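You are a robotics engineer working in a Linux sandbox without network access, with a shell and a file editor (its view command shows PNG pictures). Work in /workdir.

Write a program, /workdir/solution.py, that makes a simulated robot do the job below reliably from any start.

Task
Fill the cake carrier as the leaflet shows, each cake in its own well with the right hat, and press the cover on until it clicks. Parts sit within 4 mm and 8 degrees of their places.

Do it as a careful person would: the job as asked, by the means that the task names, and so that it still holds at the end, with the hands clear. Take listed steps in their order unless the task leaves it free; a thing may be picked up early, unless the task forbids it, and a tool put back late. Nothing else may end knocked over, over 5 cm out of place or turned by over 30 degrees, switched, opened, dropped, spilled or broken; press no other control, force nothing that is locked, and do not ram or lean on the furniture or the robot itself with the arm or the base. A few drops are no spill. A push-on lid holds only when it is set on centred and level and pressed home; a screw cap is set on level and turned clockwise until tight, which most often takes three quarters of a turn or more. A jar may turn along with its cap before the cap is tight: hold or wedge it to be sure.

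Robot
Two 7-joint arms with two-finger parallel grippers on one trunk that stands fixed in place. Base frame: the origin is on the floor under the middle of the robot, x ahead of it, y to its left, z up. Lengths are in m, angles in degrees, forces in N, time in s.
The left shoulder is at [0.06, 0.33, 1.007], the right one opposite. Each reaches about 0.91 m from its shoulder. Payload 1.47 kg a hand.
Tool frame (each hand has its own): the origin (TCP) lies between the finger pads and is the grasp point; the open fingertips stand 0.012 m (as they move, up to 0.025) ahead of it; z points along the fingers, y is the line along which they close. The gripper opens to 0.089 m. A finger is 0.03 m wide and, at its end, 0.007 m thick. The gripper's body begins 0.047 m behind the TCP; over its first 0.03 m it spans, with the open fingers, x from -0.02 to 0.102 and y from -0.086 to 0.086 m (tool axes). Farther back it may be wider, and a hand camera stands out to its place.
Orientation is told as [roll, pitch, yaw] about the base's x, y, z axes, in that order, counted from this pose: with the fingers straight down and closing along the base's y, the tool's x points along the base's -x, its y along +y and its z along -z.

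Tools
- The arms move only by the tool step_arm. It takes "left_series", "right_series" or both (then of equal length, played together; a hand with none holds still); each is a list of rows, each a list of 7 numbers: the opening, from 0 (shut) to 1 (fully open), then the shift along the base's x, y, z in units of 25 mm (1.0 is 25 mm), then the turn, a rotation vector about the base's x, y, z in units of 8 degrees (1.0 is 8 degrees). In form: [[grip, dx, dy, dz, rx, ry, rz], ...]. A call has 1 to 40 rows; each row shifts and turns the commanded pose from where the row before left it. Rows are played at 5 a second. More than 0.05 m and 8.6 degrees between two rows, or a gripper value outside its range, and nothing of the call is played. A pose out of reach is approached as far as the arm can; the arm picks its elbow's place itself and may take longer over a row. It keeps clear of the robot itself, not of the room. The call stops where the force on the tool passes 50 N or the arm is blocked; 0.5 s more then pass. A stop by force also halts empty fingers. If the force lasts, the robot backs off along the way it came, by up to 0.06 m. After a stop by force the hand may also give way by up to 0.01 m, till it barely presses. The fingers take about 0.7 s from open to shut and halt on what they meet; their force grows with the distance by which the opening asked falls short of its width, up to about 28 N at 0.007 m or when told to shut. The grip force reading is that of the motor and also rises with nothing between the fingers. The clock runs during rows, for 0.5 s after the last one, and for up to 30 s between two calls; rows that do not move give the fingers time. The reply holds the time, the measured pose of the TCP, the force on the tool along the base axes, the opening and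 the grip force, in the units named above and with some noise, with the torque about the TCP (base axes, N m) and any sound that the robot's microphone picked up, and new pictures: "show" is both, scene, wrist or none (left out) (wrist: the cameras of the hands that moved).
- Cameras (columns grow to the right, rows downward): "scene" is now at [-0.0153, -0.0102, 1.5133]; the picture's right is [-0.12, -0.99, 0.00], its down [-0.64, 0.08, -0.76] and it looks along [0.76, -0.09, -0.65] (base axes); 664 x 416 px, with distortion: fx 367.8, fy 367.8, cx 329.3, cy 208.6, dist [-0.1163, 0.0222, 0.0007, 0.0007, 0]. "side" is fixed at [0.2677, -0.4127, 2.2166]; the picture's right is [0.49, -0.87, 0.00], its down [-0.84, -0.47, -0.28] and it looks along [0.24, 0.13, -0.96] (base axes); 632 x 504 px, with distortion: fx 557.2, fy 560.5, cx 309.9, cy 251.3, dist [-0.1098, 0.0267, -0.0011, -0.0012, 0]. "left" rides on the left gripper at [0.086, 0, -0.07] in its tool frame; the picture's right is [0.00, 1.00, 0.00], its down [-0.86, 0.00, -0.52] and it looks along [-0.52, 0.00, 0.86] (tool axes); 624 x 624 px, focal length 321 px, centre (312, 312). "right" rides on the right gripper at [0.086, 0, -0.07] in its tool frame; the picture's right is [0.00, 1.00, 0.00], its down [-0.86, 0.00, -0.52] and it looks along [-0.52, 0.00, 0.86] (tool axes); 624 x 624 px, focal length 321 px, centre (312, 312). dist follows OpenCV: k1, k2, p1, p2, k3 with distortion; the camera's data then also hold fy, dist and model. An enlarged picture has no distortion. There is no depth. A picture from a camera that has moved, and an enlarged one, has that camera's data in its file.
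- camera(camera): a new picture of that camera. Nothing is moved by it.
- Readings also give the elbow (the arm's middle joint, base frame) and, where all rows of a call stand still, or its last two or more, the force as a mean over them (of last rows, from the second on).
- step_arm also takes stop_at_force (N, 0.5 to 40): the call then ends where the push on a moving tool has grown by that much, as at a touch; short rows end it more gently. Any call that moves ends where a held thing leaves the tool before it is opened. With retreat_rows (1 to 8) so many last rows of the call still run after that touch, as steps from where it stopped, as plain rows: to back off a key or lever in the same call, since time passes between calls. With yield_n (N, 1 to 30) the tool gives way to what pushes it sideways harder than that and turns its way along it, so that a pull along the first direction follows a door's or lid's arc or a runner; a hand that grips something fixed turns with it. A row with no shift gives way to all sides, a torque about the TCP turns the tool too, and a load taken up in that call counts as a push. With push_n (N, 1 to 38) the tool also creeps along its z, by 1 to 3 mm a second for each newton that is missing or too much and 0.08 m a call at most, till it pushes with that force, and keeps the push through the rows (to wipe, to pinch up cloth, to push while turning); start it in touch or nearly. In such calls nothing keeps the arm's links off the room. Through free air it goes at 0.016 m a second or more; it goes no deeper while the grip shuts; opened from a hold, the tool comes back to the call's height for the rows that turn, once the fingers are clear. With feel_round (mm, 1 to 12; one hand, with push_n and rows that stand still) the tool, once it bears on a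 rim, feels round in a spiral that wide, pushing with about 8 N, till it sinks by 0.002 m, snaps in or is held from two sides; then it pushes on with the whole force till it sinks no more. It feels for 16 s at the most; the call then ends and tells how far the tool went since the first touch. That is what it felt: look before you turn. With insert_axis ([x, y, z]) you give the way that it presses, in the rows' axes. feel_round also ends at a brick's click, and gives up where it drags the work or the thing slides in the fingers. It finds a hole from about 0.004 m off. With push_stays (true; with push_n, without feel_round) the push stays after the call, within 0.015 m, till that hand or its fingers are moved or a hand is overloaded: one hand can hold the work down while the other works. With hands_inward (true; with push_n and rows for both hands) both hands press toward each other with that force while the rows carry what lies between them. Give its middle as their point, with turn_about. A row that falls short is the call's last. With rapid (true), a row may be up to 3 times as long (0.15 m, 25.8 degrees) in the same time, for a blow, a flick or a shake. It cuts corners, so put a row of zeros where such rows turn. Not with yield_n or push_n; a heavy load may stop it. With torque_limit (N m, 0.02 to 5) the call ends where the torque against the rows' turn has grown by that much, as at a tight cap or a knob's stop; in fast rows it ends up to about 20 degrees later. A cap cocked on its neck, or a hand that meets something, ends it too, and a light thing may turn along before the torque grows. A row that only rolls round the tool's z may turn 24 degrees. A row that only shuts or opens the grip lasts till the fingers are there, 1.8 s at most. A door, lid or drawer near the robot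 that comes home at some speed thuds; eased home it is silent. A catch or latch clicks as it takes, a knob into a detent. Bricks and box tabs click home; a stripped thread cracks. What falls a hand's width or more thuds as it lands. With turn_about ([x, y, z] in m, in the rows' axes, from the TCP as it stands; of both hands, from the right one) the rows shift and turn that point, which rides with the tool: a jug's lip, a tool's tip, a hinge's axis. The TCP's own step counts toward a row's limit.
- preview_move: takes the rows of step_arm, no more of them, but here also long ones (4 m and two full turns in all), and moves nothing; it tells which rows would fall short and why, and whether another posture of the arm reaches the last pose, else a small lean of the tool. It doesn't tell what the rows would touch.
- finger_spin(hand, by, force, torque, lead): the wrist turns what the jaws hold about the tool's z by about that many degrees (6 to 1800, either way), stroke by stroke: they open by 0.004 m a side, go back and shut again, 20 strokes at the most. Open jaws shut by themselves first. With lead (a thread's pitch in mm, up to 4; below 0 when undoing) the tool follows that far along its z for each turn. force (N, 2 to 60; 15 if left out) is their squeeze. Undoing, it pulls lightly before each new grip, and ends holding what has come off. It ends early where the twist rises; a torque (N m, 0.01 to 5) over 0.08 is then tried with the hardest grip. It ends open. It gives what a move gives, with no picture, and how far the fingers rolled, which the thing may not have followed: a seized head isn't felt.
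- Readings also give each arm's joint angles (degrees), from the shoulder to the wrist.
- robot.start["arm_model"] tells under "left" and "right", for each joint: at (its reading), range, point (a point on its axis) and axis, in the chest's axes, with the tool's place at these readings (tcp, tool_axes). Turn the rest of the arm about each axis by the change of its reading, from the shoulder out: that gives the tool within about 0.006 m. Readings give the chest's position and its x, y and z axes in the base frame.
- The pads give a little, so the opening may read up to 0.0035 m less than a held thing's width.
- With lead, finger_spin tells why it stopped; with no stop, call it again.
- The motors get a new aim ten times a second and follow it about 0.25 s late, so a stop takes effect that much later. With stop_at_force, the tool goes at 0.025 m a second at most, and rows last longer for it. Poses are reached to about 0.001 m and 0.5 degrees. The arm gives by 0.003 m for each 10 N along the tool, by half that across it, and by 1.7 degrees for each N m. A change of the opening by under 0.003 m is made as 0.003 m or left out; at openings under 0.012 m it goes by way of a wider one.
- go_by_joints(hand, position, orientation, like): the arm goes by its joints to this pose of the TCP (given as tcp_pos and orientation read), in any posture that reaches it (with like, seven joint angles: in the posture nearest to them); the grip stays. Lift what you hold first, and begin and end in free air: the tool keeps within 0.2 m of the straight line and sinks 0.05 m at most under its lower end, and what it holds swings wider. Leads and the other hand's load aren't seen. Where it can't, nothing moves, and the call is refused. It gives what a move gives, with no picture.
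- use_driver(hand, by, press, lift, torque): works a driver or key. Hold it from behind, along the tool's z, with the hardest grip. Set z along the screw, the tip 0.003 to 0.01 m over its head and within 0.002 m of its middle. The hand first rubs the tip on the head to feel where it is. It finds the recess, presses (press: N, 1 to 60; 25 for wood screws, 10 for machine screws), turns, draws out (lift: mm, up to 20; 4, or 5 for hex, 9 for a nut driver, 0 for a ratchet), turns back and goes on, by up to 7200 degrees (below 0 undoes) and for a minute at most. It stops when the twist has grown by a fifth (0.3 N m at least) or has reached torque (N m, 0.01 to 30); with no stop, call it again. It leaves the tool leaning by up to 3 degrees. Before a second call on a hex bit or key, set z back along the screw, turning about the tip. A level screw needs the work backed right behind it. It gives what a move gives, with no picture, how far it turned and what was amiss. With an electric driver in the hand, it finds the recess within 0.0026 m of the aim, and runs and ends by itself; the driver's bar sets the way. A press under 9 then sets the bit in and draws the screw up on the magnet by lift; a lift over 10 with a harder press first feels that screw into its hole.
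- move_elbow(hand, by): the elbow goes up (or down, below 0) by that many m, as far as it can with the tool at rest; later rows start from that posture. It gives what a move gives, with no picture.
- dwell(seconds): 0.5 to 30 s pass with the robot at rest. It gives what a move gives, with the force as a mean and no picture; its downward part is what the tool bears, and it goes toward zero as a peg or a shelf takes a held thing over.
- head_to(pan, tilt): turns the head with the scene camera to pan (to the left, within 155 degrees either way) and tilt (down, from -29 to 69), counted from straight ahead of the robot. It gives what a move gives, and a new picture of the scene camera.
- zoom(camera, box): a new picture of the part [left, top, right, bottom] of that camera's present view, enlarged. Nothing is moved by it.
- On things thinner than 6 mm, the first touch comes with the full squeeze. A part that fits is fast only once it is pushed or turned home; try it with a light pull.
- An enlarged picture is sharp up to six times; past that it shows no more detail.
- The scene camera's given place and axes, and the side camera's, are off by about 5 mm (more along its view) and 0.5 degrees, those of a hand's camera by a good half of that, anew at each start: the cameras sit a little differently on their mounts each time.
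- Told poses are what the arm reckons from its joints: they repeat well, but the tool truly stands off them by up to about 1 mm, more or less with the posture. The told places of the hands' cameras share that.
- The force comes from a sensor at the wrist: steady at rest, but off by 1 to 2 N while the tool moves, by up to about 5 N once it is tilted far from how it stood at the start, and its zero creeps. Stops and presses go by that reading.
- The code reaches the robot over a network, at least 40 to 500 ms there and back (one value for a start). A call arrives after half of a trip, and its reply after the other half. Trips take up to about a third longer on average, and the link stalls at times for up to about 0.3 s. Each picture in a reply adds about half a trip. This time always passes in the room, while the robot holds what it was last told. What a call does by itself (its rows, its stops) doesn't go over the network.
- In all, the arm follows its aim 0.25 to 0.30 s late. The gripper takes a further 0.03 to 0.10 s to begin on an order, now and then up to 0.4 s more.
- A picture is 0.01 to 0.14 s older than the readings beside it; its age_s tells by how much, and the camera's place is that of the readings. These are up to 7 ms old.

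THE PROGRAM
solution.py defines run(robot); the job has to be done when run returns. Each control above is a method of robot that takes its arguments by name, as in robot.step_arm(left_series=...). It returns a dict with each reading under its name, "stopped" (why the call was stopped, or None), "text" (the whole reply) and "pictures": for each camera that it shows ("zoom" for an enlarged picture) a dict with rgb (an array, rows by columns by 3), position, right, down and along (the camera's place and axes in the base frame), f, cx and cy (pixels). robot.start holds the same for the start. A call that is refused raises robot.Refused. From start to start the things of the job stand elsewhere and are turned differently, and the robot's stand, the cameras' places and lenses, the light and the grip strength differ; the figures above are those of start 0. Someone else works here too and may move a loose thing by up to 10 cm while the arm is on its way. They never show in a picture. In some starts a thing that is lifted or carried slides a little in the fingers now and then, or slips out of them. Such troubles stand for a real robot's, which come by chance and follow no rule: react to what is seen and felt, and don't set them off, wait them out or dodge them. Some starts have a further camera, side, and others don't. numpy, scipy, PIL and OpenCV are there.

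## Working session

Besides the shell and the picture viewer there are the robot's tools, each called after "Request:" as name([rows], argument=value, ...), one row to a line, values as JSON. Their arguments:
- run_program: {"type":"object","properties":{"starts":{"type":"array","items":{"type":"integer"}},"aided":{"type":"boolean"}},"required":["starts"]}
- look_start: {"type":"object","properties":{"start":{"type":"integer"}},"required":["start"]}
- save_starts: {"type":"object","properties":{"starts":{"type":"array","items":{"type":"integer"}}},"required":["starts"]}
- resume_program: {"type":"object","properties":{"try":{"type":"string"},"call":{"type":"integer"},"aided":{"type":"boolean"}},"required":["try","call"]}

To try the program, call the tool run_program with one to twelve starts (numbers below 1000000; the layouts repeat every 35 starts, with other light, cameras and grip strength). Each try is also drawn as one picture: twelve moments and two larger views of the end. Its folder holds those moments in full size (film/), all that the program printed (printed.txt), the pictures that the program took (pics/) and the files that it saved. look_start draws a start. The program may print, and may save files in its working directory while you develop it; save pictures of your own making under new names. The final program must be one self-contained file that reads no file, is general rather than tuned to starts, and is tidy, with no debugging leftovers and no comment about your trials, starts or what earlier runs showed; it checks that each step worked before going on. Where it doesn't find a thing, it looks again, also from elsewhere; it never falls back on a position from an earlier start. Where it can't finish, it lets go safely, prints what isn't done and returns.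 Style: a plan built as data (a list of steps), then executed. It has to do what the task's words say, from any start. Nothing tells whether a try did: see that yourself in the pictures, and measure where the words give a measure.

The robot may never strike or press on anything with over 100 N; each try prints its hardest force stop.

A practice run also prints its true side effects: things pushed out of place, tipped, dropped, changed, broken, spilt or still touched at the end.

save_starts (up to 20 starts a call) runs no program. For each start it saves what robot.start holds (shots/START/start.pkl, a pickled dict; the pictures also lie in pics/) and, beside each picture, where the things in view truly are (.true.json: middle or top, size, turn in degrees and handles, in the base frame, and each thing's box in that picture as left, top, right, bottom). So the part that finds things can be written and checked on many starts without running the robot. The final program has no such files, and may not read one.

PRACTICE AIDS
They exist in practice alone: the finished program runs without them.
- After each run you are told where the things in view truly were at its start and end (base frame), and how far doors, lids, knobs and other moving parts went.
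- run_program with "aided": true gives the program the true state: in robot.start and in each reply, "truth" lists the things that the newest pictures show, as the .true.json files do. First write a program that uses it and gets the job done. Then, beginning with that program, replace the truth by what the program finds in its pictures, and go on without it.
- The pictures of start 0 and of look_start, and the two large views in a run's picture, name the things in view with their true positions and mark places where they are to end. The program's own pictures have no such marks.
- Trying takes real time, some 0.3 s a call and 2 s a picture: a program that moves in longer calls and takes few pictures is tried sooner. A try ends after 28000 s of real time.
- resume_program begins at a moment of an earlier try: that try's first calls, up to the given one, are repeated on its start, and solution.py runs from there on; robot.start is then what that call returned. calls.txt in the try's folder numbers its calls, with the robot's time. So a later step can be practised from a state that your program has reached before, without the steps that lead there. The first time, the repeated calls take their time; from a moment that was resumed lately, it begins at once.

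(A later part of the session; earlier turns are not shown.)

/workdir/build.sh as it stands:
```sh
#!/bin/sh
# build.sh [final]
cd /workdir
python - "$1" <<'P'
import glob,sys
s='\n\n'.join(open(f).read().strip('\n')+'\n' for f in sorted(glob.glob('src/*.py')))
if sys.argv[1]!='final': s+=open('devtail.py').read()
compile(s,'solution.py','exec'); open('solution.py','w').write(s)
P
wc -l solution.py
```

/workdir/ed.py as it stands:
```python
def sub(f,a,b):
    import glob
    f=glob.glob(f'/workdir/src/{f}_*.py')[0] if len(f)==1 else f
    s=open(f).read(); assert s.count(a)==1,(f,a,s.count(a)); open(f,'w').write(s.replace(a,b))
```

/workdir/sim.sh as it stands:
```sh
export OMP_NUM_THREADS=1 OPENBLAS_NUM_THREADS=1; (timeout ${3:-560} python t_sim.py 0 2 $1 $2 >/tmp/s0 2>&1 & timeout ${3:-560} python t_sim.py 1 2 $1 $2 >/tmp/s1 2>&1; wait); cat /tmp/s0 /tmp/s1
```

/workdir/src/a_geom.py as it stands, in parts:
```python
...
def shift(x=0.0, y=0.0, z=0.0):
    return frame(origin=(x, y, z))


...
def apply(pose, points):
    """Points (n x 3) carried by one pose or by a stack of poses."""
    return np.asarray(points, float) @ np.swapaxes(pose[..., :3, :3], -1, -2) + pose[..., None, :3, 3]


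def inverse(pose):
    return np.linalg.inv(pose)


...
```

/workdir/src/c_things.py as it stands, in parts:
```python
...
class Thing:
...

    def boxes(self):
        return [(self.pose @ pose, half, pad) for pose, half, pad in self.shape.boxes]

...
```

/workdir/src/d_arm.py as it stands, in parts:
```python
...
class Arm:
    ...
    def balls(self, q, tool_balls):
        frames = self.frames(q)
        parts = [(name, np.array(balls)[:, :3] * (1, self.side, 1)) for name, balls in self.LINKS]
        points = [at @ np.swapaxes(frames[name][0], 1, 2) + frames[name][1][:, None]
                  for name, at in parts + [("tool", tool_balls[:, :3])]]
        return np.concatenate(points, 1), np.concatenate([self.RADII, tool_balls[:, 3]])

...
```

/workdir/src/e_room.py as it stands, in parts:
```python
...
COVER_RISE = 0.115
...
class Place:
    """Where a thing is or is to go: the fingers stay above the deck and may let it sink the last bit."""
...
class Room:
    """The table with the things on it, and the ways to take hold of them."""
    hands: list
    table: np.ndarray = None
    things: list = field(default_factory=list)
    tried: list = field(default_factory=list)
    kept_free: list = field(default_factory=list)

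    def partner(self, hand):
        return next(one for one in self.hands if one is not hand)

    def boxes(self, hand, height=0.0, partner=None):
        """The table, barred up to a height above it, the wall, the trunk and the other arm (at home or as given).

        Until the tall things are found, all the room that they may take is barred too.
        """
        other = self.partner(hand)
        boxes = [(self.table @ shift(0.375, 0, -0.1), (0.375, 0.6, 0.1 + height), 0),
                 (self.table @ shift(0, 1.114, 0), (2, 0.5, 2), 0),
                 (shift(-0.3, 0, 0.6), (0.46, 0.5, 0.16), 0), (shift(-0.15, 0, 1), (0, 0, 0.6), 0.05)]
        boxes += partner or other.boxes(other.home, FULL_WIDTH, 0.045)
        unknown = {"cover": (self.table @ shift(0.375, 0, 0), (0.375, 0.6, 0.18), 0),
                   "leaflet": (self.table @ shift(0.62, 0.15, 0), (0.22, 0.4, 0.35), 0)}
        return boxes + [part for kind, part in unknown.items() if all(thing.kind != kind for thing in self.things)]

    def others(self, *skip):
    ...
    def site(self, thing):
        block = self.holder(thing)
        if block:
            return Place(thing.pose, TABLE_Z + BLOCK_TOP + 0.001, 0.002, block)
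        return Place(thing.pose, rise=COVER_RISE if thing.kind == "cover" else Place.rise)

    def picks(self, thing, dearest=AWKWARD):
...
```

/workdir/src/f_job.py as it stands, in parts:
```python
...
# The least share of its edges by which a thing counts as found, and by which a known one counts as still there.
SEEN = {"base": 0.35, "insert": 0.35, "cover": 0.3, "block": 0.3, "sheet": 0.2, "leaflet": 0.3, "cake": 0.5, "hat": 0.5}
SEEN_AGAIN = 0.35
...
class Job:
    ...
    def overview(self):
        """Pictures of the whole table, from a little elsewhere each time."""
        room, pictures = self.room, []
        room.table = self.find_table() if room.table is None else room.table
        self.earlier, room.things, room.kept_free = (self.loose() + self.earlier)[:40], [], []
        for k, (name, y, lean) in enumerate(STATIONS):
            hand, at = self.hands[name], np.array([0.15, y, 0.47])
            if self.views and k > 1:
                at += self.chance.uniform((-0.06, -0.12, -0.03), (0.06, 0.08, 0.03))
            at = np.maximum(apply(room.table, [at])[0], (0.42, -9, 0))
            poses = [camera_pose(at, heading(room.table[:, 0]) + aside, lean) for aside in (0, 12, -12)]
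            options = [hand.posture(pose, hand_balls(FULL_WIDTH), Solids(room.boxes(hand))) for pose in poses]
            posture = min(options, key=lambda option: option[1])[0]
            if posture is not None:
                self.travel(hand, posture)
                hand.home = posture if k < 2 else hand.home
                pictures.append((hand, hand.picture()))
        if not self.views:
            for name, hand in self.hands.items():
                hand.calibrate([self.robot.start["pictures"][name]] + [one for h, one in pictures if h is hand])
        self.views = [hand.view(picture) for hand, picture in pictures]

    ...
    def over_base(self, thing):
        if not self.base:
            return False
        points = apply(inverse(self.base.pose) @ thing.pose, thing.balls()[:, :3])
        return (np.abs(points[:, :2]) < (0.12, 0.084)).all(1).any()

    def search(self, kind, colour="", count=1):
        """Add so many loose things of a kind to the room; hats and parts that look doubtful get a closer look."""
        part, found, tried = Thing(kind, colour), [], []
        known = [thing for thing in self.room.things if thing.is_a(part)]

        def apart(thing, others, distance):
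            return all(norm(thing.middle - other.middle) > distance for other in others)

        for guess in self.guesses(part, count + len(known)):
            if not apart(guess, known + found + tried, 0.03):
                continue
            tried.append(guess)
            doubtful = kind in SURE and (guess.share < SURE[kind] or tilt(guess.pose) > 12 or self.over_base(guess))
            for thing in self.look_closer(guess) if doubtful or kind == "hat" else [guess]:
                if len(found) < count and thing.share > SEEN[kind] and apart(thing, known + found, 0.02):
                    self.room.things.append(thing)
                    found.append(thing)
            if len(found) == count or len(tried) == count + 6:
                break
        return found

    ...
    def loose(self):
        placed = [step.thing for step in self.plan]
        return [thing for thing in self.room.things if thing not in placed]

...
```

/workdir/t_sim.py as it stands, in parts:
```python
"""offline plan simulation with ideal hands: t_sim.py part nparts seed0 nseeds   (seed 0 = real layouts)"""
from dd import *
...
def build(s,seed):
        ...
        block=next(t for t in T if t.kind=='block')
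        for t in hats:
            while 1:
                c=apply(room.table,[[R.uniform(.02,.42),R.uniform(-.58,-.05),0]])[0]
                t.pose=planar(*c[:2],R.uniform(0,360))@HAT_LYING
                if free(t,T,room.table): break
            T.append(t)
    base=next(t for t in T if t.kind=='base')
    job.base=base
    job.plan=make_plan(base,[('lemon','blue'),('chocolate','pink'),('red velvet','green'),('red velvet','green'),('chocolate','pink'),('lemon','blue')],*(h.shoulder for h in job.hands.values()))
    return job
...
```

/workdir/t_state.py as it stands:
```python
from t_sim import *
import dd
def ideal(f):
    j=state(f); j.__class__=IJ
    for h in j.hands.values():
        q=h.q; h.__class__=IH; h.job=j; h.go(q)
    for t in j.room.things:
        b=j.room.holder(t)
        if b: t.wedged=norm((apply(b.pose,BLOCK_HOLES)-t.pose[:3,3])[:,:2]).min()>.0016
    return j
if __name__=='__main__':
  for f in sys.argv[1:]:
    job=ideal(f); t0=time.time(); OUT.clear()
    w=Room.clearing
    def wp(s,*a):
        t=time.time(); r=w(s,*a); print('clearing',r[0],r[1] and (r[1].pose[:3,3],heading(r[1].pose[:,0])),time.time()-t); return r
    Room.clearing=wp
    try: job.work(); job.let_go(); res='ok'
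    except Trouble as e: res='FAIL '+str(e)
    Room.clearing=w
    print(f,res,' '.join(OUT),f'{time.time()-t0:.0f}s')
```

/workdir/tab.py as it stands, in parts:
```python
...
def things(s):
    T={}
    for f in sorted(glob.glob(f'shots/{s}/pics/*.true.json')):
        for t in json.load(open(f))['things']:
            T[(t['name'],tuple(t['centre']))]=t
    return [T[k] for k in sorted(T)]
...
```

```bash
cd /workdir && cat > a.py <<'E'
from ed import sub
sub('e','''    kept_free: list = field(default_factory=list)
''','''    kept_free: list = field(default_factory=list)
    found: set = field(default_factory=set)
''')
sub('e','''        unknown = {"cover": (self.table @ shift(0.375, 0, 0), (0.375, 0.6, 0.18), 0),
                   "leaflet": (self.table @ shift(0.62, 0.15, 0), (0.22, 0.4, 0.35), 0)}
        return boxes + [part for kind, part in unknown.items() if all(thing.kind != kind for thing in self.things)]
''','''        tall = {"cover": (self.table @ shift(0.375, 0, 0), (0.375, 0.6, 0.18), 0),
                "leaflet": (self.table @ shift(0.62, 0.15, 0), (0.22, 0.4, 0.35), 0)}
        return boxes + [part for kind, part in tall.items() if kind not in self.found]
''')
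sub('e','''        return Place(thing.pose, rise=COVER_RISE if thing.kind == "cover" else Place.rise)
''','''        covers = thing.kind == "cover" and any(other.kind == "base" and thing.is_over(other) for other in self.things)
        return Place(thing.pose, rise=COVER_RISE if covers else Place.rise)
''')
sub('c','''    def boxes(self):
''','''    def is_over(self, base):
        points = apply(inverse(base.pose) @ self.pose, self.balls()[:, :3])
        return (np.abs(points[:, :2]) < (0.12, 0.084)).all(1).any()

    def boxes(self):
''')
sub('f','''        if not self.base:
            return False
        points = apply(inverse(self.base.pose) @ thing.pose, thing.balls()[:, :3])
        return (np.abs(points[:, :2]) < (0.12, 0.084)).all(1).any()
''','''        return self.base is not None and thing.is_over(self.base)
''')
sub('f','''        self.earlier, room.things, room.kept_free = (self.loose() + self.earlier)[:40], [], []
''','''        self.earlier = (self.loose() + self.earlier)[:40]
        room.things, room.kept_free, room.found = [], [], set()
''')
sub('f','''                    self.room.things.append(thing)
                    found.append(thing)
''','''                    self.room.things.append(thing)
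                    self.room.found.add(kind)
                    found.append(thing)
''')
sub('f','"cover": 0.3, "block"','"cover": 0.41, "block"')
sub('t_sim.py',"    job.base=base\n","    job.base=base; room.found={'cover','leaflet'}\n")
E
python a.py; grep -n "things" dd.py t_state.py t_start.py | head; ./build.sh; sh sim.sh 0 1 | grep -v " ok "
```

```text
dd.py:56:    job=Job(FakeRobot(st)); job.room.table=d['table']; job.room.things=[Thing(*t) for t in d['things']]
dd.py:60:        job.plan.append(Step(k,c,job.plan[host] if host is not None else None,seat,job.room.things[th] if th is not None else None))
dd.py:67:        d=json.load(open(f)); d=d if isinstance(d,list) else d.get('things',d)
t_state.py:7:    for t in j.room.things:
2013 solution.py
```

```bash
cd /workdir && sed -i "s/job.room.things=\[Thing(\*t) for t in d\['things'\]\]/job.room.things=[Thing(*t) for t in d['things']]; job.room.found={'cover','leaflet'}; job.base=next(t for t in job.room.things if t.kind=='base')/" dd.py && ./build.sh && cat inject.py >> solution.py && rm -rf /tmp/src_031 && cp -r src /tmp/src_031; df -h /workdir | tail -1; du -sh runs
```

```text
2013 solution.py
/dev/vda        252G   12G   70G  15% /
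11G	runs
```

Request:
run_program(starts=[0,2,4,5,7,9,12], aided=true)

```text
start 0: the program ran to its end; ended at 1476 s after 745 calls; force stops 0; side effects: none; picture: runs/031_start0/film.png
truly, at the start (base frame, m): teal carrier base middle [0.674, -0.088, 0.751], turned 93.0 degrees; white six well insert middle [0.775, 0.228, 0.761], turned -89.0 degrees; lemon bite cake middle [0.628, 0.232, 0.767], turned -88.0 degrees; blue hat pick middle [0.724, -0.506, 0.75], turned -86.0 degrees; red velvet bite cake middle [0.511, 0.326, 0.767], turned 150.0 degrees; green hat pick middle [0.701, -0.44, 0.75], turned -139.0 degrees; chocolate bite cake middle [0.609, 0.321, 0.767], turned 6.0 degrees; pink hat pick middle [0.544, -0.156, 0.75], turned 0.0 degrees; chocolate bite cake middle [0.611, 0.139, 0.767], turned -40.0 degrees; pink hat pick middle [0.543, -0.594, 0.751], turned 126.0 degrees; red velvet bite cake middle [0.502, 0.13, 0.765], turned -94.0 degrees; green hat pick middle [0.804, -0.297, 0.751], turned -169.0 degrees; lemon bite cake middle [0.531, 0.241, 0.767], turned 4.0 degrees; blue hat pick middle [0.694, -0.239, 0.751], turned -4.0 degrees; clear carrier cover middle [0.86, -0.425, 0.811], turned -162.0 degrees; pick block middle [0.596, -0.377, 0.752], turned -87.0 degrees
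truly, at the end (base frame, m): teal carrier base middle [0.675, -0.086, 0.751], turned 93.0 degrees; white six well insert middle [0.675, -0.086, 0.765], turned -87.0 degrees; lemon bite cake middle [0.719, -0.161, 0.767], turned -99.0 degrees; blue hat pick middle [0.632, -0.013, 0.806], turned -72.0 degrees; red velvet bite cake middle [0.635, -0.089, 0.767], turned 149.0 degrees; green hat pick middle [0.635, -0.089, 0.806], turned -78.0 degrees; chocolate bite cake middle [0.639, -0.165, 0.767], turned -27.0 degrees; pink hat pick middle [0.639, -0.166, 0.806], turned -84.0 degrees; chocolate bite cake middle [0.713, -0.009, 0.767], turned -99.0 degrees; pink hat pick middle [0.713, -0.009, 0.806], turned -47.0 degrees; red velvet bite cake middle [0.716, -0.085, 0.767], turned -142.0 degrees; green hat pick middle [0.716, -0.085, 0.806], turned -157.0 degrees; lemon bite cake middle [0.632, -0.013, 0.767], turned -37.0 degrees; blue hat pick middle [0.719, -0.161, 0.806], turned -58.0 degrees; clear carrier cover middle [0.675, -0.086, 0.815], turned -87.0 degrees; pick block middle [0.596, -0.377, 0.752], turned -87.0 degrees
[133 254s] the chocolate cake slipped out of the fingers
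[360 692s] the green hat slipped out of the fingers
[661 1306s] the cover slipped out of the fingers
[744 1476s] The carrier is filled and its cover has clicked home.
calls 744 sim 1476s real 1585s cpu 90s mem 332

start 2: the program ran to its end; ended at 1957 s after 990 calls; force stops 0; side effects: none; picture: runs/031_start2/film.png
truly, at the start (base frame, m): teal carrier base middle [0.582, -0.187, 0.751], turned -9.0 degrees; white six well insert middle [0.69, 0.099, 0.761], turned -93.0 degrees; lemon bite cake middle [0.537, 0.111, 0.767], turned -95.0 degrees; blue hat pick middle [0.455, -0.67, 0.75], turned 116.0 degrees; red velvet bite cake middle [0.524, 0.329, 0.763], turned -114.0 degrees; green hat pick middle [0.387, -0.433, 0.751], turned 108.0 degrees; chocolate bite cake middle [0.74, 0.267, 0.763], turned -161.0 degrees; pink hat pick middle [0.41, -0.331, 0.751], turned -171.0 degrees; chocolate bite cake middle [0.546, -0.013, 0.767], turned 3.0 degrees; pink hat pick middle [0.497, -0.357, 0.751], turned 175.0 degrees; red velvet bite cake middle [0.421, 0.045, 0.767], turned 15.0 degrees; green hat pick middle [0.77, -0.351, 0.75], turned -128.0 degrees; lemon bite cake middle [0.455, 0.117, 0.767], turned -95.0 degrees; blue hat pick middle [0.501, -0.562, 0.75], turned 81.0 degrees; clear carrier cover middle [0.675, -0.528, 0.811], turned -42.0 degrees; pick block middle [0.439, -0.464, 0.752], turned -95.0 degrees
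truly, at the end (base frame, m): teal carrier base middle [0.582, -0.185, 0.751], turned -9.0 degrees; white six well insert middle [0.581, -0.185, 0.765], turned 171.0 degrees; lemon bite cake middle [0.663, -0.157, 0.767], turned -144.0 degrees; blue hat pick middle [0.499, -0.212, 0.806], turned 5.0 degrees; red velvet bite cake middle [0.588, -0.146, 0.767], turned 128.0 degrees; green hat pick middle [0.575, -0.224, 0.806], turned 158.0 degrees; chocolate bite cake middle [0.513, -0.132, 0.767], turned -91.0 degrees; pink hat pick middle [0.513, -0.132, 0.806], turned -132.0 degrees; chocolate bite cake middle [0.65, -0.236, 0.767], turned -46.0 degrees; pink hat pick middle [0.65, -0.236, 0.806], turned -156.0 degrees; red velvet bite cake middle [0.575, -0.224, 0.767], turned 61.0 degrees; green hat pick middle [0.588, -0.145, 0.806], turned -59.0 degrees; lemon bite cake middle [0.5, -0.212, 0.767], turned -106.0 degrees; blue hat pick middle [0.663, -0.157, 0.806], turned 120.0 degrees; clear carrier cover middle [0.582, -0.185, 0.815], turned -9.0 degrees; pick block middle [0.439, -0.464, 0.752], turned -95.0 degrees
[216 409s] the chocolate cake slipped out of the fingers
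[345 657s] the blue hat slipped out of the fingers
[484 943s] there is no way to take the blue hat
[540 1055s] the grip on the blue hat missed
[989 1957s] The carrier is filled and its cover has clicked home.
calls 989 sim 1957s real 2037s cpu 126s mem 330

start 4: the program ran to its end; ended at 1346 s after 762 calls; force stops 0; side effects: none; picture: runs/031_start4/film.png
truly, at the start (base frame, m): teal carrier base middle [0.659, -0.071, 0.751], turned 177.0 degrees; white six well insert middle [0.774, 0.298, 0.761], turned -84.0 degrees; lemon bite cake middle [0.628, 0.291, 0.767], turned -17.0 degrees; blue hat pick middle [0.486, -0.261, 0.75], turned 105.0 degrees; red velvet bite cake middle [0.483, 0.375, 0.766], turned -114.0 degrees; green hat pick middle [0.497, -0.16, 0.75], turned -2.0 degrees; chocolate bite cake middle [0.618, 0.392, 0.767], turned 1.0 degrees; pink hat pick middle [0.765, 0.072, 0.75], turned -90.0 degrees; chocolate bite cake middle [0.607, 0.205, 0.767], turned -90.0 degrees; pink hat pick middle [0.472, -0.107, 0.75], turned -11.0 degrees; red velvet bite cake middle [0.513, 0.162, 0.767], turned -154.0 degrees; green hat pick middle [0.49, -0.028, 0.751], turned 1.0 degrees; lemon bite cake middle [0.526, 0.294, 0.767], turned -90.0 degrees; blue hat pick middle [0.486, -0.362, 0.75], turned 134.0 degrees; clear carrier cover middle [0.784, -0.353, 0.811], turned 160.0 degrees; small baking sheet middle [0.567, 0.293, 0.742], turned -90.0 degrees
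truly, at the end (base frame, m): teal carrier base middle [0.663, -0.068, 0.751], turned 178.0 degrees; white six well insert middle [0.664, -0.068, 0.765], turned 178.0 degrees; lemon bite cake middle [0.742, -0.031, 0.767], turned -65.0 degrees; blue hat pick middle [0.742, -0.031, 0.806], turned -172.0 degrees; red velvet bite cake middle [0.666, -0.028, 0.767], turned 21.0 degrees; green hat pick middle [0.667, -0.028, 0.806], turned -66.0 degrees; chocolate bite cake middle [0.59, -0.024, 0.767], turned 27.0 degrees; pink hat pick middle [0.59, -0.024, 0.806], turned -152.0 degrees; chocolate bite cake middle [0.738, -0.11, 0.767], turned -94.0 degrees; pink hat pick middle [0.739, -0.111, 0.806], turned 8.0 degrees; red velvet bite cake middle [0.662, -0.107, 0.767], turned -120.0 degrees; green hat pick middle [0.663, -0.107, 0.806], turned 135.0 degrees; lemon bite cake middle [0.586, -0.105, 0.767], turned 15.0 degrees; blue hat pick middle [0.586, -0.105, 0.806], turned -146.0 degrees; clear carrier cover middle [0.663, -0.068, 0.815], turned 177.0 degrees; pick block middle [0.557, -0.324, 0.752], turned -89.0 degrees
[184 318s] the lemon cake slipped out of the fingers
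[367 634s] the green hat slipped out of the fingers
[679 1193s] the cover slipped out of the fingers
[761 1346s] The carrier is filled and its cover has clicked home.
calls 761 sim 1346s real 1504s cpu 91s mem 333

start 5: the program ran to its end; ended at 988 s after 483 calls; force stops 0; side effects: none; picture: runs/031_start5/film.png
truly, at the start (base frame, m): teal carrier base middle [0.726, -0.09, 0.751], turned -91.0 degrees; white six well insert middle [0.815, 0.236, 0.761], turned 87.0 degrees; lemon bite cake middle [0.679, 0.207, 0.767], turned -94.0 degrees; blue hat pick middle [0.538, -0.141, 0.751], turned 15.0 degrees; red velvet bite cake middle [0.596, 0.362, 0.765], turned -124.0 degrees; green hat pick middle [0.508, -0.414, 0.751], turned -142.0 degrees; chocolate bite cake middle [0.686, 0.295, 0.767], turned -94.0 degrees; pink hat pick middle [0.608, -0.015, 0.751], turned -37.0 degrees; chocolate bite cake middle [0.656, 0.12, 0.767], turned -8.0 degrees; pink hat pick middle [0.496, -0.525, 0.751], turned 57.0 degrees; red velvet bite cake middle [0.59, 0.126, 0.767], turned -94.0 degrees; green hat pick middle [0.642, -0.601, 0.751], turned -171.0 degrees; lemon bite cake middle [0.556, 0.223, 0.766], turned -138.0 degrees; blue hat pick middle [0.602, -0.153, 0.75], turned -137.0 degrees; clear carrier cover middle [0.838, -0.448, 0.811], turned 57.0 degrees; pick block middle [0.564, -0.387, 0.752], turned -94.0 degrees
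truly, at the end (base frame, m): teal carrier base middle [0.726, -0.09, 0.751], turned -91.0 degrees; white six well insert middle [0.725, -0.09, 0.765], turned 89.0 degrees; lemon bite cake middle [0.687, -0.012, 0.767], turned -55.0 degrees; blue hat pick middle [0.762, -0.166, 0.806], turned -60.0 degrees; red velvet bite cake middle [0.686, -0.088, 0.767], turned -144.0 degrees; green hat pick middle [0.685, -0.087, 0.806], turned -48.0 degrees; chocolate bite cake middle [0.768, -0.015, 0.767], turned -132.0 degrees; pink hat pick middle [0.683, -0.164, 0.806], turned -81.0 degrees; chocolate bite cake middle [0.684, -0.164, 0.767], turned -72.0 degrees; pink hat pick middle [0.768, -0.015, 0.806], turned 92.0 degrees; red velvet bite cake middle [0.765, -0.09, 0.767], turned -106.0 degrees; green hat pick middle [0.765, -0.091, 0.806], turned 7.0 degrees; lemon bite cake middle [0.763, -0.167, 0.767], turned -136.0 degrees; blue hat pick middle [0.687, -0.012, 0.806], turned -78.0 degrees; clear carrier cover middle [0.726, -0.09, 0.815], turned 89.0 degrees; pick block middle [0.564, -0.387, 0.752], turned -94.0 degrees
[483 988s] The carrier is filled and its cover has clicked home.
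calls 483 sim 988s real 1100s cpu 47s mem 336

start 7: the program ran to its end; ended at 1917 s after 876 calls; force stops 0; side effects: pc cake3 broken; picture: runs/031_start7/film.png
truly, at the start (base frame, m): teal carrier base middle [0.673, 0.038, 0.751], turned 25.0 degrees; white six well insert middle [0.744, 0.359, 0.761], turned -87.0 degrees; lemon bite cake middle [0.585, 0.352, 0.767], turned -78.0 degrees; blue hat pick middle [0.693, -0.17, 0.75], turned -174.0 degrees; red velvet bite cake middle [0.486, 0.421, 0.767], turned -78.0 degrees; green hat pick middle [0.661, -0.371, 0.75], turned 147.0 degrees; chocolate bite cake middle [0.599, 0.524, 0.763], turned 141.0 degrees; pink hat pick middle [0.53, -0.369, 0.751], turned 162.0 degrees; chocolate bite cake middle [0.577, 0.275, 0.767], turned -157.0 degrees; pink hat pick middle [0.591, -0.457, 0.75], turned 61.0 degrees; red velvet bite cake middle [0.507, 0.228, 0.767], turned 30.0 degrees; green hat pick middle [0.537, -0.153, 0.751], turned -22.0 degrees; lemon bite cake middle [0.505, 0.335, 0.767], turned -78.0 degrees; blue hat pick middle [0.676, -0.3, 0.751], turned -153.0 degrees; clear carrier cover middle [0.854, -0.273, 0.811], turned -8.0 degrees; pick block middle [0.604, -0.273, 0.752], turned -84.0 degrees
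truly, at the end (base frame, m): teal carrier base middle [0.676, 0.039, 0.751], turned 25.0 degrees; white six well insert middle [0.677, 0.039, 0.765], turned -155.0 degrees; lemon bite cake middle [0.73, 0.107, 0.767], turned -138.0 degrees; blue hat pick middle [0.73, 0.107, 0.806], turned -97.0 degrees; red velvet bite cake middle [0.695, 0.002, 0.767], turned -36.0 degrees; green hat pick middle [0.695, 0.001, 0.806], turned -78.0 degrees; chocolate bite cake middle [0.763, 0.034, 0.767], turned 91.0 degrees; pink hat pick middle [0.763, 0.035, 0.806], turned -37.0 degrees; chocolate bite cake middle [0.592, 0.042, 0.767], turned 155.0 degrees; pink hat pick middle [0.592, 0.042, 0.806], turned -130.0 degrees; red velvet bite cake middle [0.661, 0.075, 0.767], turned -144.0 degrees; green hat pick middle [0.661, 0.076, 0.806], turned -137.0 degrees; lemon bite cake middle [0.626, -0.03, 0.767], turned -94.0 degrees; blue hat pick middle [0.627, -0.03, 0.806], turned -48.0 degrees; clear carrier cover middle [0.676, 0.039, 0.815], turned 25.0 degrees; pick block middle [0.604, -0.273, 0.752], turned -84.0 degrees
[100 215s] the red velvet cake slipped out of the fingers
[475 1027s] the pink hat slipped out of the fingers
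[611 1342s] the chocolate cake slipped out of the fingers
[787 1717s] the cover slipped out of the fingers
[875 1916s] The carrier is filled and its cover has clicked home.
calls 875 sim 1916s real 1973s cpu 104s mem 308

start 9: the program ran to its end; ended at 1094 s after 528 calls; force stops 0; side effects: none; picture: runs/031_start9/film.png
truly, at the start (base frame, m): teal carrier base middle [0.703, -0.053, 0.751], turned 168.0 degrees; white six well insert middle [0.797, 0.245, 0.761], turned -86.0 degrees; lemon bite cake middle [0.609, 0.257, 0.767], turned -87.0 degrees; blue hat pick middle [0.859, -0.49, 0.751], turned -96.0 degrees; red velvet bite cake middle [0.534, 0.399, 0.766], turned 142.0 degrees; green hat pick middle [0.525, -0.445, 0.751], turned -135.0 degrees; chocolate bite cake middle [0.613, 0.4, 0.766], turned 127.0 degrees; pink hat pick middle [0.538, -0.359, 0.759], turned -97.0 degrees; chocolate bite cake middle [0.615, 0.169, 0.767], turned -87.0 degrees; pink hat pick middle [0.496, -0.27, 0.75], turned 99.0 degrees; red velvet bite cake middle [0.506, 0.127, 0.767], turned -53.0 degrees; green hat pick middle [0.732, -0.526, 0.751], turned -168.0 degrees; lemon bite cake middle [0.527, 0.252, 0.767], turned -87.0 degrees; blue hat pick middle [0.661, -0.436, 0.75], turned -177.0 degrees; clear carrier cover middle [0.791, -0.335, 0.811], turned -176.0 degrees; small baking sheet middle [0.568, 0.255, 0.742], turned -87.0 degrees
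truly, at the end (base frame, m): teal carrier base middle [0.707, -0.049, 0.751], turned 167.0 degrees; white six well insert middle [0.708, -0.049, 0.765], turned 167.0 degrees; lemon bite cake middle [0.79, -0.026, 0.767], turned -135.0 degrees; blue hat pick middle [0.791, -0.026, 0.806], turned -133.0 degrees; red velvet bite cake middle [0.716, -0.009, 0.767], turned 43.0 degrees; green hat pick middle [0.717, -0.01, 0.806], turned -68.0 degrees; chocolate bite cake middle [0.642, 0.007, 0.767], turned 114.0 degrees; pink hat pick middle [0.775, -0.104, 0.806], turned -76.0 degrees; chocolate bite cake middle [0.774, -0.104, 0.767], turned -108.0 degrees; pink hat pick middle [0.643, 0.007, 0.806], turned 18.0 degrees; red velvet bite cake middle [0.699, -0.087, 0.767], turned -18.0 degrees; green hat pick middle [0.7, -0.086, 0.806], turned 8.0 degrees; lemon bite cake middle [0.624, -0.071, 0.767], turned -111.0 degrees; blue hat pick middle [0.624, -0.072, 0.806], turned -44.0 degrees; clear carrier cover middle [0.707, -0.049, 0.815], turned -13.0 degrees; small baking sheet middle [0.568, 0.255, 0.742], turned -87.0 degrees
[253 511s] the blue hat slipped out of the fingers
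[527 1094s] The carrier is filled and its cover has clicked home.
calls 527 sim 1094s real 1210s cpu 52s mem 346

start 12: the program ran to its end; ended at 1562 s after 906 calls; force stops 0; side effects: none; picture: runs/031_start12/film.png
truly, at the start (base frame, m): teal carrier base middle [0.689, 0.001, 0.751], turned -83.0 degrees; white six well insert middle [0.762, 0.345, 0.761], turned -91.0 degrees; lemon bite cake middle [0.6, 0.287, 0.767], turned -83.0 degrees; blue hat pick middle [0.524, 0.085, 0.751], turned -2.0 degrees; red velvet bite cake middle [0.484, 0.355, 0.767], turned -11.0 degrees; green hat pick middle [0.519, -0.173, 0.75], turned -169.0 degrees; chocolate bite cake middle [0.601, 0.418, 0.767], turned 16.0 degrees; pink hat pick middle [0.571, -0.129, 0.751], turned -101.0 degrees; chocolate bite cake middle [0.631, 0.183, 0.767], turned -107.0 degrees; pink hat pick middle [0.496, -0.008, 0.75], turned 63.0 degrees; red velvet bite cake middle [0.508, 0.181, 0.767], turned -15.0 degrees; green hat pick middle [0.885, 0.083, 0.75], turned -69.0 degrees; lemon bite cake middle [0.475, 0.261, 0.765], turned -5.0 degrees; blue hat pick middle [0.829, -0.128, 0.75], turned 119.0 degrees; clear carrier cover middle [0.822, -0.358, 0.811], turned 116.0 degrees; small baking sheet middle [0.559, 0.282, 0.742], turned -83.0 degrees
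truly, at the end (base frame, m): teal carrier base middle [0.695, 0.001, 0.751], turned -83.0 degrees; white six well insert middle [0.695, 0.0, 0.765], turned -83.0 degrees; lemon bite cake middle [0.746, -0.072, 0.767], turned 41.0 degrees; blue hat pick middle [0.647, 0.07, 0.806], turned -112.0 degrees; red velvet bite cake middle [0.657, -0.005, 0.767], turned -10.0 degrees; green hat pick middle [0.737, 0.004, 0.806], turned -77.0 degrees; chocolate bite cake middle [0.726, 0.08, 0.767], turned 45.0 degrees; pink hat pick middle [0.666, -0.082, 0.806], turned 9.0 degrees; chocolate bite cake middle [0.666, -0.081, 0.767], turned -98.0 degrees; pink hat pick middle [0.727, 0.079, 0.806], turned -77.0 degrees; red velvet bite cake middle [0.737, 0.004, 0.767], turned -27.0 degrees; green hat pick middle [0.657, -0.005, 0.806], turned 51.0 degrees; lemon bite cake middle [0.647, 0.071, 0.767], turned 36.0 degrees; blue hat pick middle [0.746, -0.072, 0.806], turned -80.0 degrees; clear carrier cover middle [0.695, 0.001, 0.815], turned -83.0 degrees; pick block middle [0.616, -0.31, 0.752], turned -83.0 degrees
[58 107s] the insert slipped out of the fingers
[188 319s] the chocolate cake slipped out of the fingers
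[272 457s] the chocolate cake slipped out of the fingers
[458 766s] the green hat slipped out of the fingers
[712 1214s] the green hat is not where it was
[739 1258s] the green hat is not where it was
[766 1303s] the green hat is not where it was
[906 1562s] The carrier is filled and its cover has clicked home.
calls 906 sim 1562s real 1743s cpu 136s mem 311
```

```bash
cd /workdir && cat lg.sh; ls runs/031_start7; grep -n -i "broken\|cake3" runs/031_start7/*.txt | cut -c1-200 | head; ./lg.sh 031_start7 468 720 'guesses|found (leaf|block|sheet|base|cover)|sees True (cover|base|insert)' | cut -c1-190
```

```text
#!/bin/sh
# lg.sh run a b [grep -v pattern]
awk -F'[][ ]' -v a=$2 -v b=$3 '$2>=a && $2<=b' runs/$1/log.txt | grep -v "guesses\|found \(base\|leaf\|block\|sheet\)\|LET GO\|${4:-sees True cover}" | sed 's/  */ /g; s/\[ /[/g; s/ \]/]/g; s/; the commanded pose[^[]*//; s/ [0-9]*s\]/]/; s/the force on the tool changed by as much as was asked/force/' | cut -c1-${W:-150}
calls.txt
film
film.png
log.txt
pics
printed.txt
solution.py
st
v
[469] sees True chocolate cake q0.61 at [0.589 0.04 0.767] tilt 0 err [1.2 -0.2 -0.4] ttilt 0
[469] INJECT DROP pink hat [0.02, 0, 0]
[475] NOT HOLDING 0.0176 0.1
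[475] PRINT the pink hat slipped out of the fingers
[477] NOT HOLDING 0.0176 0.0
[479] NOT HOLDING 0.0176 0.0
[483] SURVEY
[492] found cover q0.78 at [0.853 -0.272 0.811] tilt 0 err [-0.6 0.6 -0.] ttilt 0 dyaw -0.5
[492] REVIEW
[495] sees True base q0.98 at [0.673 0.037 0.751] tilt 0 err [0.5 -0.3 -0.1] ttilt 0 dyaw 0.1
[495] sees True insert q1.00 at [0.674 0.036 0.765] tilt 0 err [0.5 -0.8 -0.2] ttilt 0 dyaw 0.0
[495] sees True chocolate cake q1.00 at [0.761 0.032 0.766] tilt 0 err [0.7 -0.5 -0.6] ttilt 0
[495] sees True red velvet cake q1.00 at [0.693 -0. 0.766] tilt 0 err [0.8 -0.1 -0.9] ttilt 0
[495] sees True lemon cake q0.97 at [0.728 0.105 0.767] tilt 0 err [1.1 -0.2 -0.2] ttilt 0
[495] sees True lemon cake q0.97 at [0.623 -0.032 0.767] tilt 0 err [0.2 -0.4 -0.3] ttilt 0
[495] sees True red velvet cake q0.99 at [0.659 0.072 0.767] tilt 0 err [0.5 0.3 -0.3] ttilt 0
[495] sees True chocolate cake q0.89 at [0.588 0.04 0.767] tilt 0 err [0.3 0. -0.3] ttilt 0
[495] sees True blue hat q0.91 at [0.728 0.104 0.806] tilt 0 err [0.1 -0.7 0.4] ttilt 0
[495] sees True pink hat q0.93 at [0.76 0.033 0.808] tilt 1 err [-0.3 -0.5 2.4] ttilt 0
[495] sees True green hat q0.89 at [0.658 0.071 0.808] tilt 0 err [0.4 -1. 2.] ttilt 0
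[495] sees True green hat q0.90 at [0.693 -0.001 0.809] tilt 0 err [-0.5 -0.5 2.9] ttilt 0
[502] closer pink hat [0.626 0.052 0.753] 2 ['pink hat q0.80 at [0.622 0.055 0.769] tilt 103 err [0.7 -0.1 -1.] ttilt 104']
[502] found pink hat q0.80 at [0.622 0.055 0.769] tilt 103 err [0.7 -0.1 -1.] ttilt 104
[505] closer blue hat [0.671 -0.29 0.753] 1 ['blue hat q0.86 at [0.676 -0.3 0.751] tilt 103 err [0. 0.5 -0.5] ttilt 104']
[505] found blue hat q0.86 at [0.676 -0.3 0.751] tilt 103 err [0. 0.5 -0.5] ttilt 104
[505] DIG OUT pink hat
[505] transfer pink hat [0.629 0.047 0.771] inf NONE 
[505] transfer green hat [0.658 0.071 0.795] 2.8 left lean 72 w0.024 cost 1.1 tool-tilt 72 via [0.563 0.147 0.754]
[505] SET ASIDE green hat
[505] transfer green hat [0.658 0.071 0.795] 2.8 left lean 72 w0.024 cost 1.1 tool-tilt 72 via [0.707 0.285 0.754]
[510] sees True green hat q0.97 at [0.657 0.072 0.807] tilt 0 err [-0.6 0.4 1.4] ttilt 0
[513] lower short -0.8 xy [0.2 -0.4] ang 0.4 F [-0.1 0.1 -0.8] w 0.0385
[519] hold True green hat q0.78 at [0.707 0.299 0.835] tilt 104 err [-0.3 -0.3 -1.1] ttilt 104 shift [-1.7 0.1 0.8] [-0.9 -1. 0.] w 0.0244 20.9
[522] lower short 0.2 xy [0.6 1.3] ang 0.3 F [0.5 -0.1 -0.7] w 0.0244
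[524] transfer pink hat [0.629 0.047 0.771] inf NONE 
[524] transfer red velvet cake [0.659 0.072 0.769] 2.9 left lean 10 w0.045 cost 1.6 tool-tilt 10 via [0.563 0.147 0.74]
[524] SET ASIDE red velvet cake
[524] transfer red velvet cake [0.659 0.072 0.769] 2.9 left lean 10 w0.045 cost 1.6 tool-tilt 10 via [0.692 0.404 0.74]
[528] sees True red velvet cake q0.86 at [0.658 0.072 0.766] tilt 1 err [0.2 0.3 -0.8] ttilt 0
[531] lower short 0.7 xy [0.6 -0.4] ang 0.1 F [0.5 0.2 -1.] w 0.066
[536] hold True red velvet cake q0.75 at [0.694 0.404 0.842] tilt 0 err [-0.4 -0.2 -0.4] ttilt 1 shift [0.8 0.1 0.9] [-0.1 -0.8 0.1] w 0.0444 2.8
[539] lower short -0.2 xy [-0.4 0.1] ang 0.2 F [0.7 -0.3 0.6] w 0.0449
[541] transfer pink hat [0.629 0.047 0.771] inf NONE 
[541] transfer chocolate cake [0.588 0.04 0.769] 2.5 right lean 10 w0.045 cost 0.7 tool-tilt 10 via [0.681 -0.161 0.74]
[541] SET ASIDE chocolate cake
[541] transfer chocolate cake [0.588 0.04 0.769] 2.7 left lean 10 w0.045 cost 1.0 tool-tilt 10 via [0.781 0.335 0.74]
[545] sees True chocolate cake q0.73 at [0.588 0.04 0.766] tilt 1 err [-0.6 -0. -1.4] ttilt 0
[548] lower short -0.2 xy [-0.8 0.3] ang 0.4 F [0.2 0.1 -0.8] w 0.0664
[553] hold True chocolate cake q0.92 at [0.783 0.334 0.844] tilt 0 err [-0.4 0.3 -1.2] ttilt 1 shift [0.7 0.2 -1.3] [-0.1 -0.7 0.9] w 0.0436 4.9
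[556] lower short -0.2 xy [-0.3 0.5] ang 0.3 F [0. 0. -1.2] w 0.0436
[558] transfer pink hat [0.629 0.047 0.771] 2.6 left lean 105 w0.024 cost 1.0 tool-tilt 2 via [0.563 0.147 0.754]
[558] SET ASIDE pink hat
[558] transfer pink hat [0.629 0.047 0.771] 2.6 left lean 92 w0.024 cost 0.9 tool-tilt 11 via [0.791 0.255 0.754]
[562] sees True pink hat q0.74 at [0.621 0.056 0.768] tilt 103 err [-0.6 0.8 -2.3] ttilt 103
[565] lower short 0.2 xy [0.2 -0.1] ang 0.2 F [0.1 0.2 -0.9] w 0.0385
[571] hold True pink hat q0.89 at [0.774 0.255 0.83] tilt 103 err [-1.8 0.1 -2.8] ttilt 104 shift [-1.7 0.2 0.3] [0.1 -0.1 -0.7] w 0.0235 16.9
[574] lower short 0.3 xy [-0.2 -0.2] ang 0.5 F [0.1 -0.1 -1.1] w 0.0235
[576] DO red velvet cake
[576] transfer red velvet cake [0.692 0.404 0.765] 1.7 left lean 25 w0.045 cost 0.9 tool-tilt 25 
[580] sees True red velvet cake q0.94 at [0.692 0.404 0.764] tilt 2 err [0.3 0.4 0.7] ttilt 0
[583] lower short 0.1 xy [-0.5 0.1] ang 0.3 F [0.1 0.1 -0.9] w 0.066
[588] hold True red velvet cake q0.73 at [0.658 0.073 0.844] tilt 2 err [-0.1 0.6 -0.9] ttilt 2 shift [-1.1 0.1 1.9] [-2.2 0.7 -0.4] w 0.0449 4.4
[590] sees True insert q0.83 at [0.676 0.037 0.765] tilt 0 err [0.8 0.3 -0.1] ttilt 0 dyaw 0.1
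[593] lower short 0.3 xy [0.1 0.7] ang 0.1 F [0. -0.6 -0.8] w 0.0449
[597] sees True red velvet cake q0.97 at [0.659 0.074 0.766] tilt 1 err [0.3 -0.2 -0.7] ttilt 0
[599] sees True cover q0.75 at [0.854 -0.273 0.811] tilt 0 err [-0.3 0.1 -0.1] ttilt 0 dyaw -0.5
[599] DO chocolate cake
[599] transfer chocolate cake [0.781 0.335 0.765] 0.3 left lean 10 w0.045 cost 0.1 tool-tilt 10 
[603] sees True chocolate cake q0.73 at [0.783 0.335 0.764] tilt 3 err [0. 0.5 1.] ttilt 0
[606] lower short -0.0 xy [-0.1 -0.] ang 0.2 F [0.2 -0.3 -0.9] w 0.0664
[607] ! step_arm stopped in row 3 (left hand): the held thing left the tool[] [[-0.4, -0.1, -1.0], [-0.6, -0.8, -0.1]]
[608] ! step_arm stopped in row 3 (left hand): the held thing left the tool[] [[0.0, 0.1, -1.1], [-0.5, -0.7, -0.2]]
[611] NOT HOLDING 0.0431 0.1
[611] PRINT the chocolate cake slipped out of the fingers
[613] NOT HOLDING 0.0431 0.1
[615] NOT HOLDING 0.0431 0.0
[619] SURVEY
[628] found cover q0.77 at [0.853 -0.273 0.811] tilt 0 err [-0.8 0.2 -0.1] ttilt 0 dyaw -0.7
[628] REVIEW
[631] sees True base q0.98 at [0.674 0.037 0.751] tilt 0 err [0.5 -0.4 -0.] ttilt 0 dyaw -0.0
[631] sees True insert q1.00 at [0.676 0.036 0.765] tilt 0 err [0.6 -0.8 -0.1] ttilt 0 dyaw -0.0
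[631] sees True chocolate cake q0.98 at [0.761 0.032 0.767] tilt 0 err [1.4 -0.6 -0.4] ttilt 0
[631] sees True red velvet cake q1.00 at [0.694 -0. 0.766] tilt 0 err [0.7 -0.1 -0.7] ttilt 0
[631] sees True lemon cake q0.97 at [0.729 0.105 0.767] tilt 0 err [1. -0.2 -0.1] ttilt 0
[631] sees True lemon cake q0.98 at [0.624 -0.032 0.767] tilt 0 err [-0.1 -0.4 -0.2] ttilt 0
[631] sees True red velvet cake q1.00 at [0.66 0.073 0.767] tilt 1 err [0.9 -0.5 0.2] ttilt 0
[631] sees True blue hat q0.91 at [0.729 0.104 0.807] tilt 0 err [0.8 -0.8 0.9] ttilt 0
[631] sees True pink hat q0.93 at [0.76 0.032 0.808] tilt 1 err [-0.6 -0.5 2.5] ttilt 0
[631] sees True green hat q0.90 at [0.693 -0.001 0.809] tilt 0 err [0.3 -0.5 3.2] ttilt 0
[631] found chocolate cake q0.78 at [0.783 0.332 0.765] tilt 3 err [-0.1 -2.1 2.] ttilt 0
[634] closer green hat [0.706 0.29 0.753] 1 ['green hat q0.86 at [0.707 0.301 0.751] tilt 103 err [-0. 0.3 0.5] ttilt 103']
[634] found green hat q0.86 at [0.707 0.301 0.751] tilt 103 err [-0. 0.3 0.5] ttilt 103
[639] closer pink hat [0.789 0.254 0.753] 1 ['pink hat q0.92 at [0.778 0.255 0.751] tilt 102 err [-0.2 -0.2 0.7] ttilt 103']
[639] found pink hat q0.92 at [0.778 0.255 0.751] tilt 102 err [-0.2 -0.2 0.7] ttilt 103
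[642] closer blue hat [0.67 -0.289 0.753] 1 ['blue hat q0.88 at [0.676 -0.3 0.751] tilt 103 err [0.2 0. -0.4] ttilt 104']
[642] found blue hat q0.88 at [0.676 -0.3 0.751] tilt 103 err [0.2 0. -0.4] ttilt 104
[642] DO chocolate cake
[642] transfer chocolate cake [0.783 0.332 0.767] 0.9 left lean 25 w0.045 cost 0.3 tool-tilt 24 
[646] sees True chocolate cake q0.46 at [0.782 0.335 0.764] tilt 4 err [-0.9 0.6 1.4] ttilt 0
[649] lower short -0.1 xy [0.1 0.2] ang 0.4 F [-0.1 -0.4 -1.3] w 0.066
[654] hold True chocolate cake q0.84 at [0.589 0.04 0.843] tilt 3 err [-0.7 0.5 -2.] ttilt 4 shift [-1.7 0.2 2.9] [-1.5 1.5 -1.9] w 0.044 1.6
[656] sees True insert q0.62 at [0.674 0.037 0.765] tilt 0 err [-1. -0.1 -0.1] ttilt 0 dyaw 0.0
[659] lower short -0.3 xy [-0.1 0.4] ang 0.5 F [0. -0.4 -1.2] w 0.044
[663] sees True chocolate cake q0.60 at [0.589 0.039 0.765] tilt 3 err [-1. -0.8 -2.1] ttilt 0
[665] sees True cover q0.74 at [0.854 -0.273 0.811] tilt 0 err [0. 0.5 -0.2] ttilt 0 dyaw -0.5
[665] DO green hat
[665] transfer green hat [0.707 0.291 0.753] 0.7 left lean 66 w0.024 cost 0.4 tool-tilt 37 
[670] sees True green hat q0.91 at [0.706 0.303 0.75] tilt 104 err [-0.5 2.4 0.4] ttilt 103
[673] lower short 0.4 xy [-0.1 -0.5] ang 0.3 F [0.5 -0.4 -1.2] w 0.0376
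[679] hold True green hat q0.93 at [0.661 0.073 0.89] tilt 0 err [0.9 -0. -2.] ttilt 1 shift [-1.5 0. 1.8] [0.1 -0. -0.2] w 0.0235 16.1
[681] sees True red velvet cake q0.83 at [0.66 0.074 0.767] tilt 0 err [0.7 -0.1 -0.1] ttilt 0
[684] lower short 0.1 xy [-0.2 -0.3] ang 0.1 F [0. -0.5 -1.4] w 0.0235
[688] sees True green hat q0.96 at [0.66 0.074 0.808] tilt 0 err [-0.4 1. 1.7] ttilt 0
[690] sees True cover q0.77 at [0.854 -0.272 0.811] tilt 0 err [0.3 0.6 -0.3] ttilt 0 dyaw -0.5
[690] DO pink hat
[690] transfer pink hat [0.789 0.255 0.753] 1.2 left lean 66 w0.024 cost 0.9 tool-tilt 36 
[695] sees True pink hat q0.96 at [0.775 0.255 0.751] tilt 103 err [-2.6 0. 0.6] ttilt 103
[698] lower short 0.3 xy [0.2 -0.2] ang 0.1 F [-0.3 -0.5 -1.] w 0.0387
[704] hold True pink hat q0.83 at [0.59 0.037 0.891] tilt 0 err [0.1 0.6 -0.4] ttilt 0 shift [-0.8 0.1 2.7] [0. -0.9 0.2] w 0.0235 17.1
[706] sees True chocolate cake q0.54 at [0.59 0.04 0.767] tilt 0 err [0.2 0.5 -0.1] ttilt 0
[709] lower short -1.5 xy [-0.3 -0.4] ang 0.3 F [0. -0.7 -1.5] w 0.0235
[713] sees True pink hat q0.97 at [0.59 0.041 0.808] tilt 0 err [-0.5 0.6 1.5] ttilt 0
[715] sees True cover q0.78 at [0.854 -0.272 0.811] tilt 0 err [0.2 0.7 -0.4] ttilt 0 dyaw -0.5
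[715] DO blue hat
[715] transfer blue hat [0.671 -0.291 0.753] 3.3 right lean 120 w0.024 cost 0.5 tool-tilt 17 via [0.552 -0.097 0.754]
```

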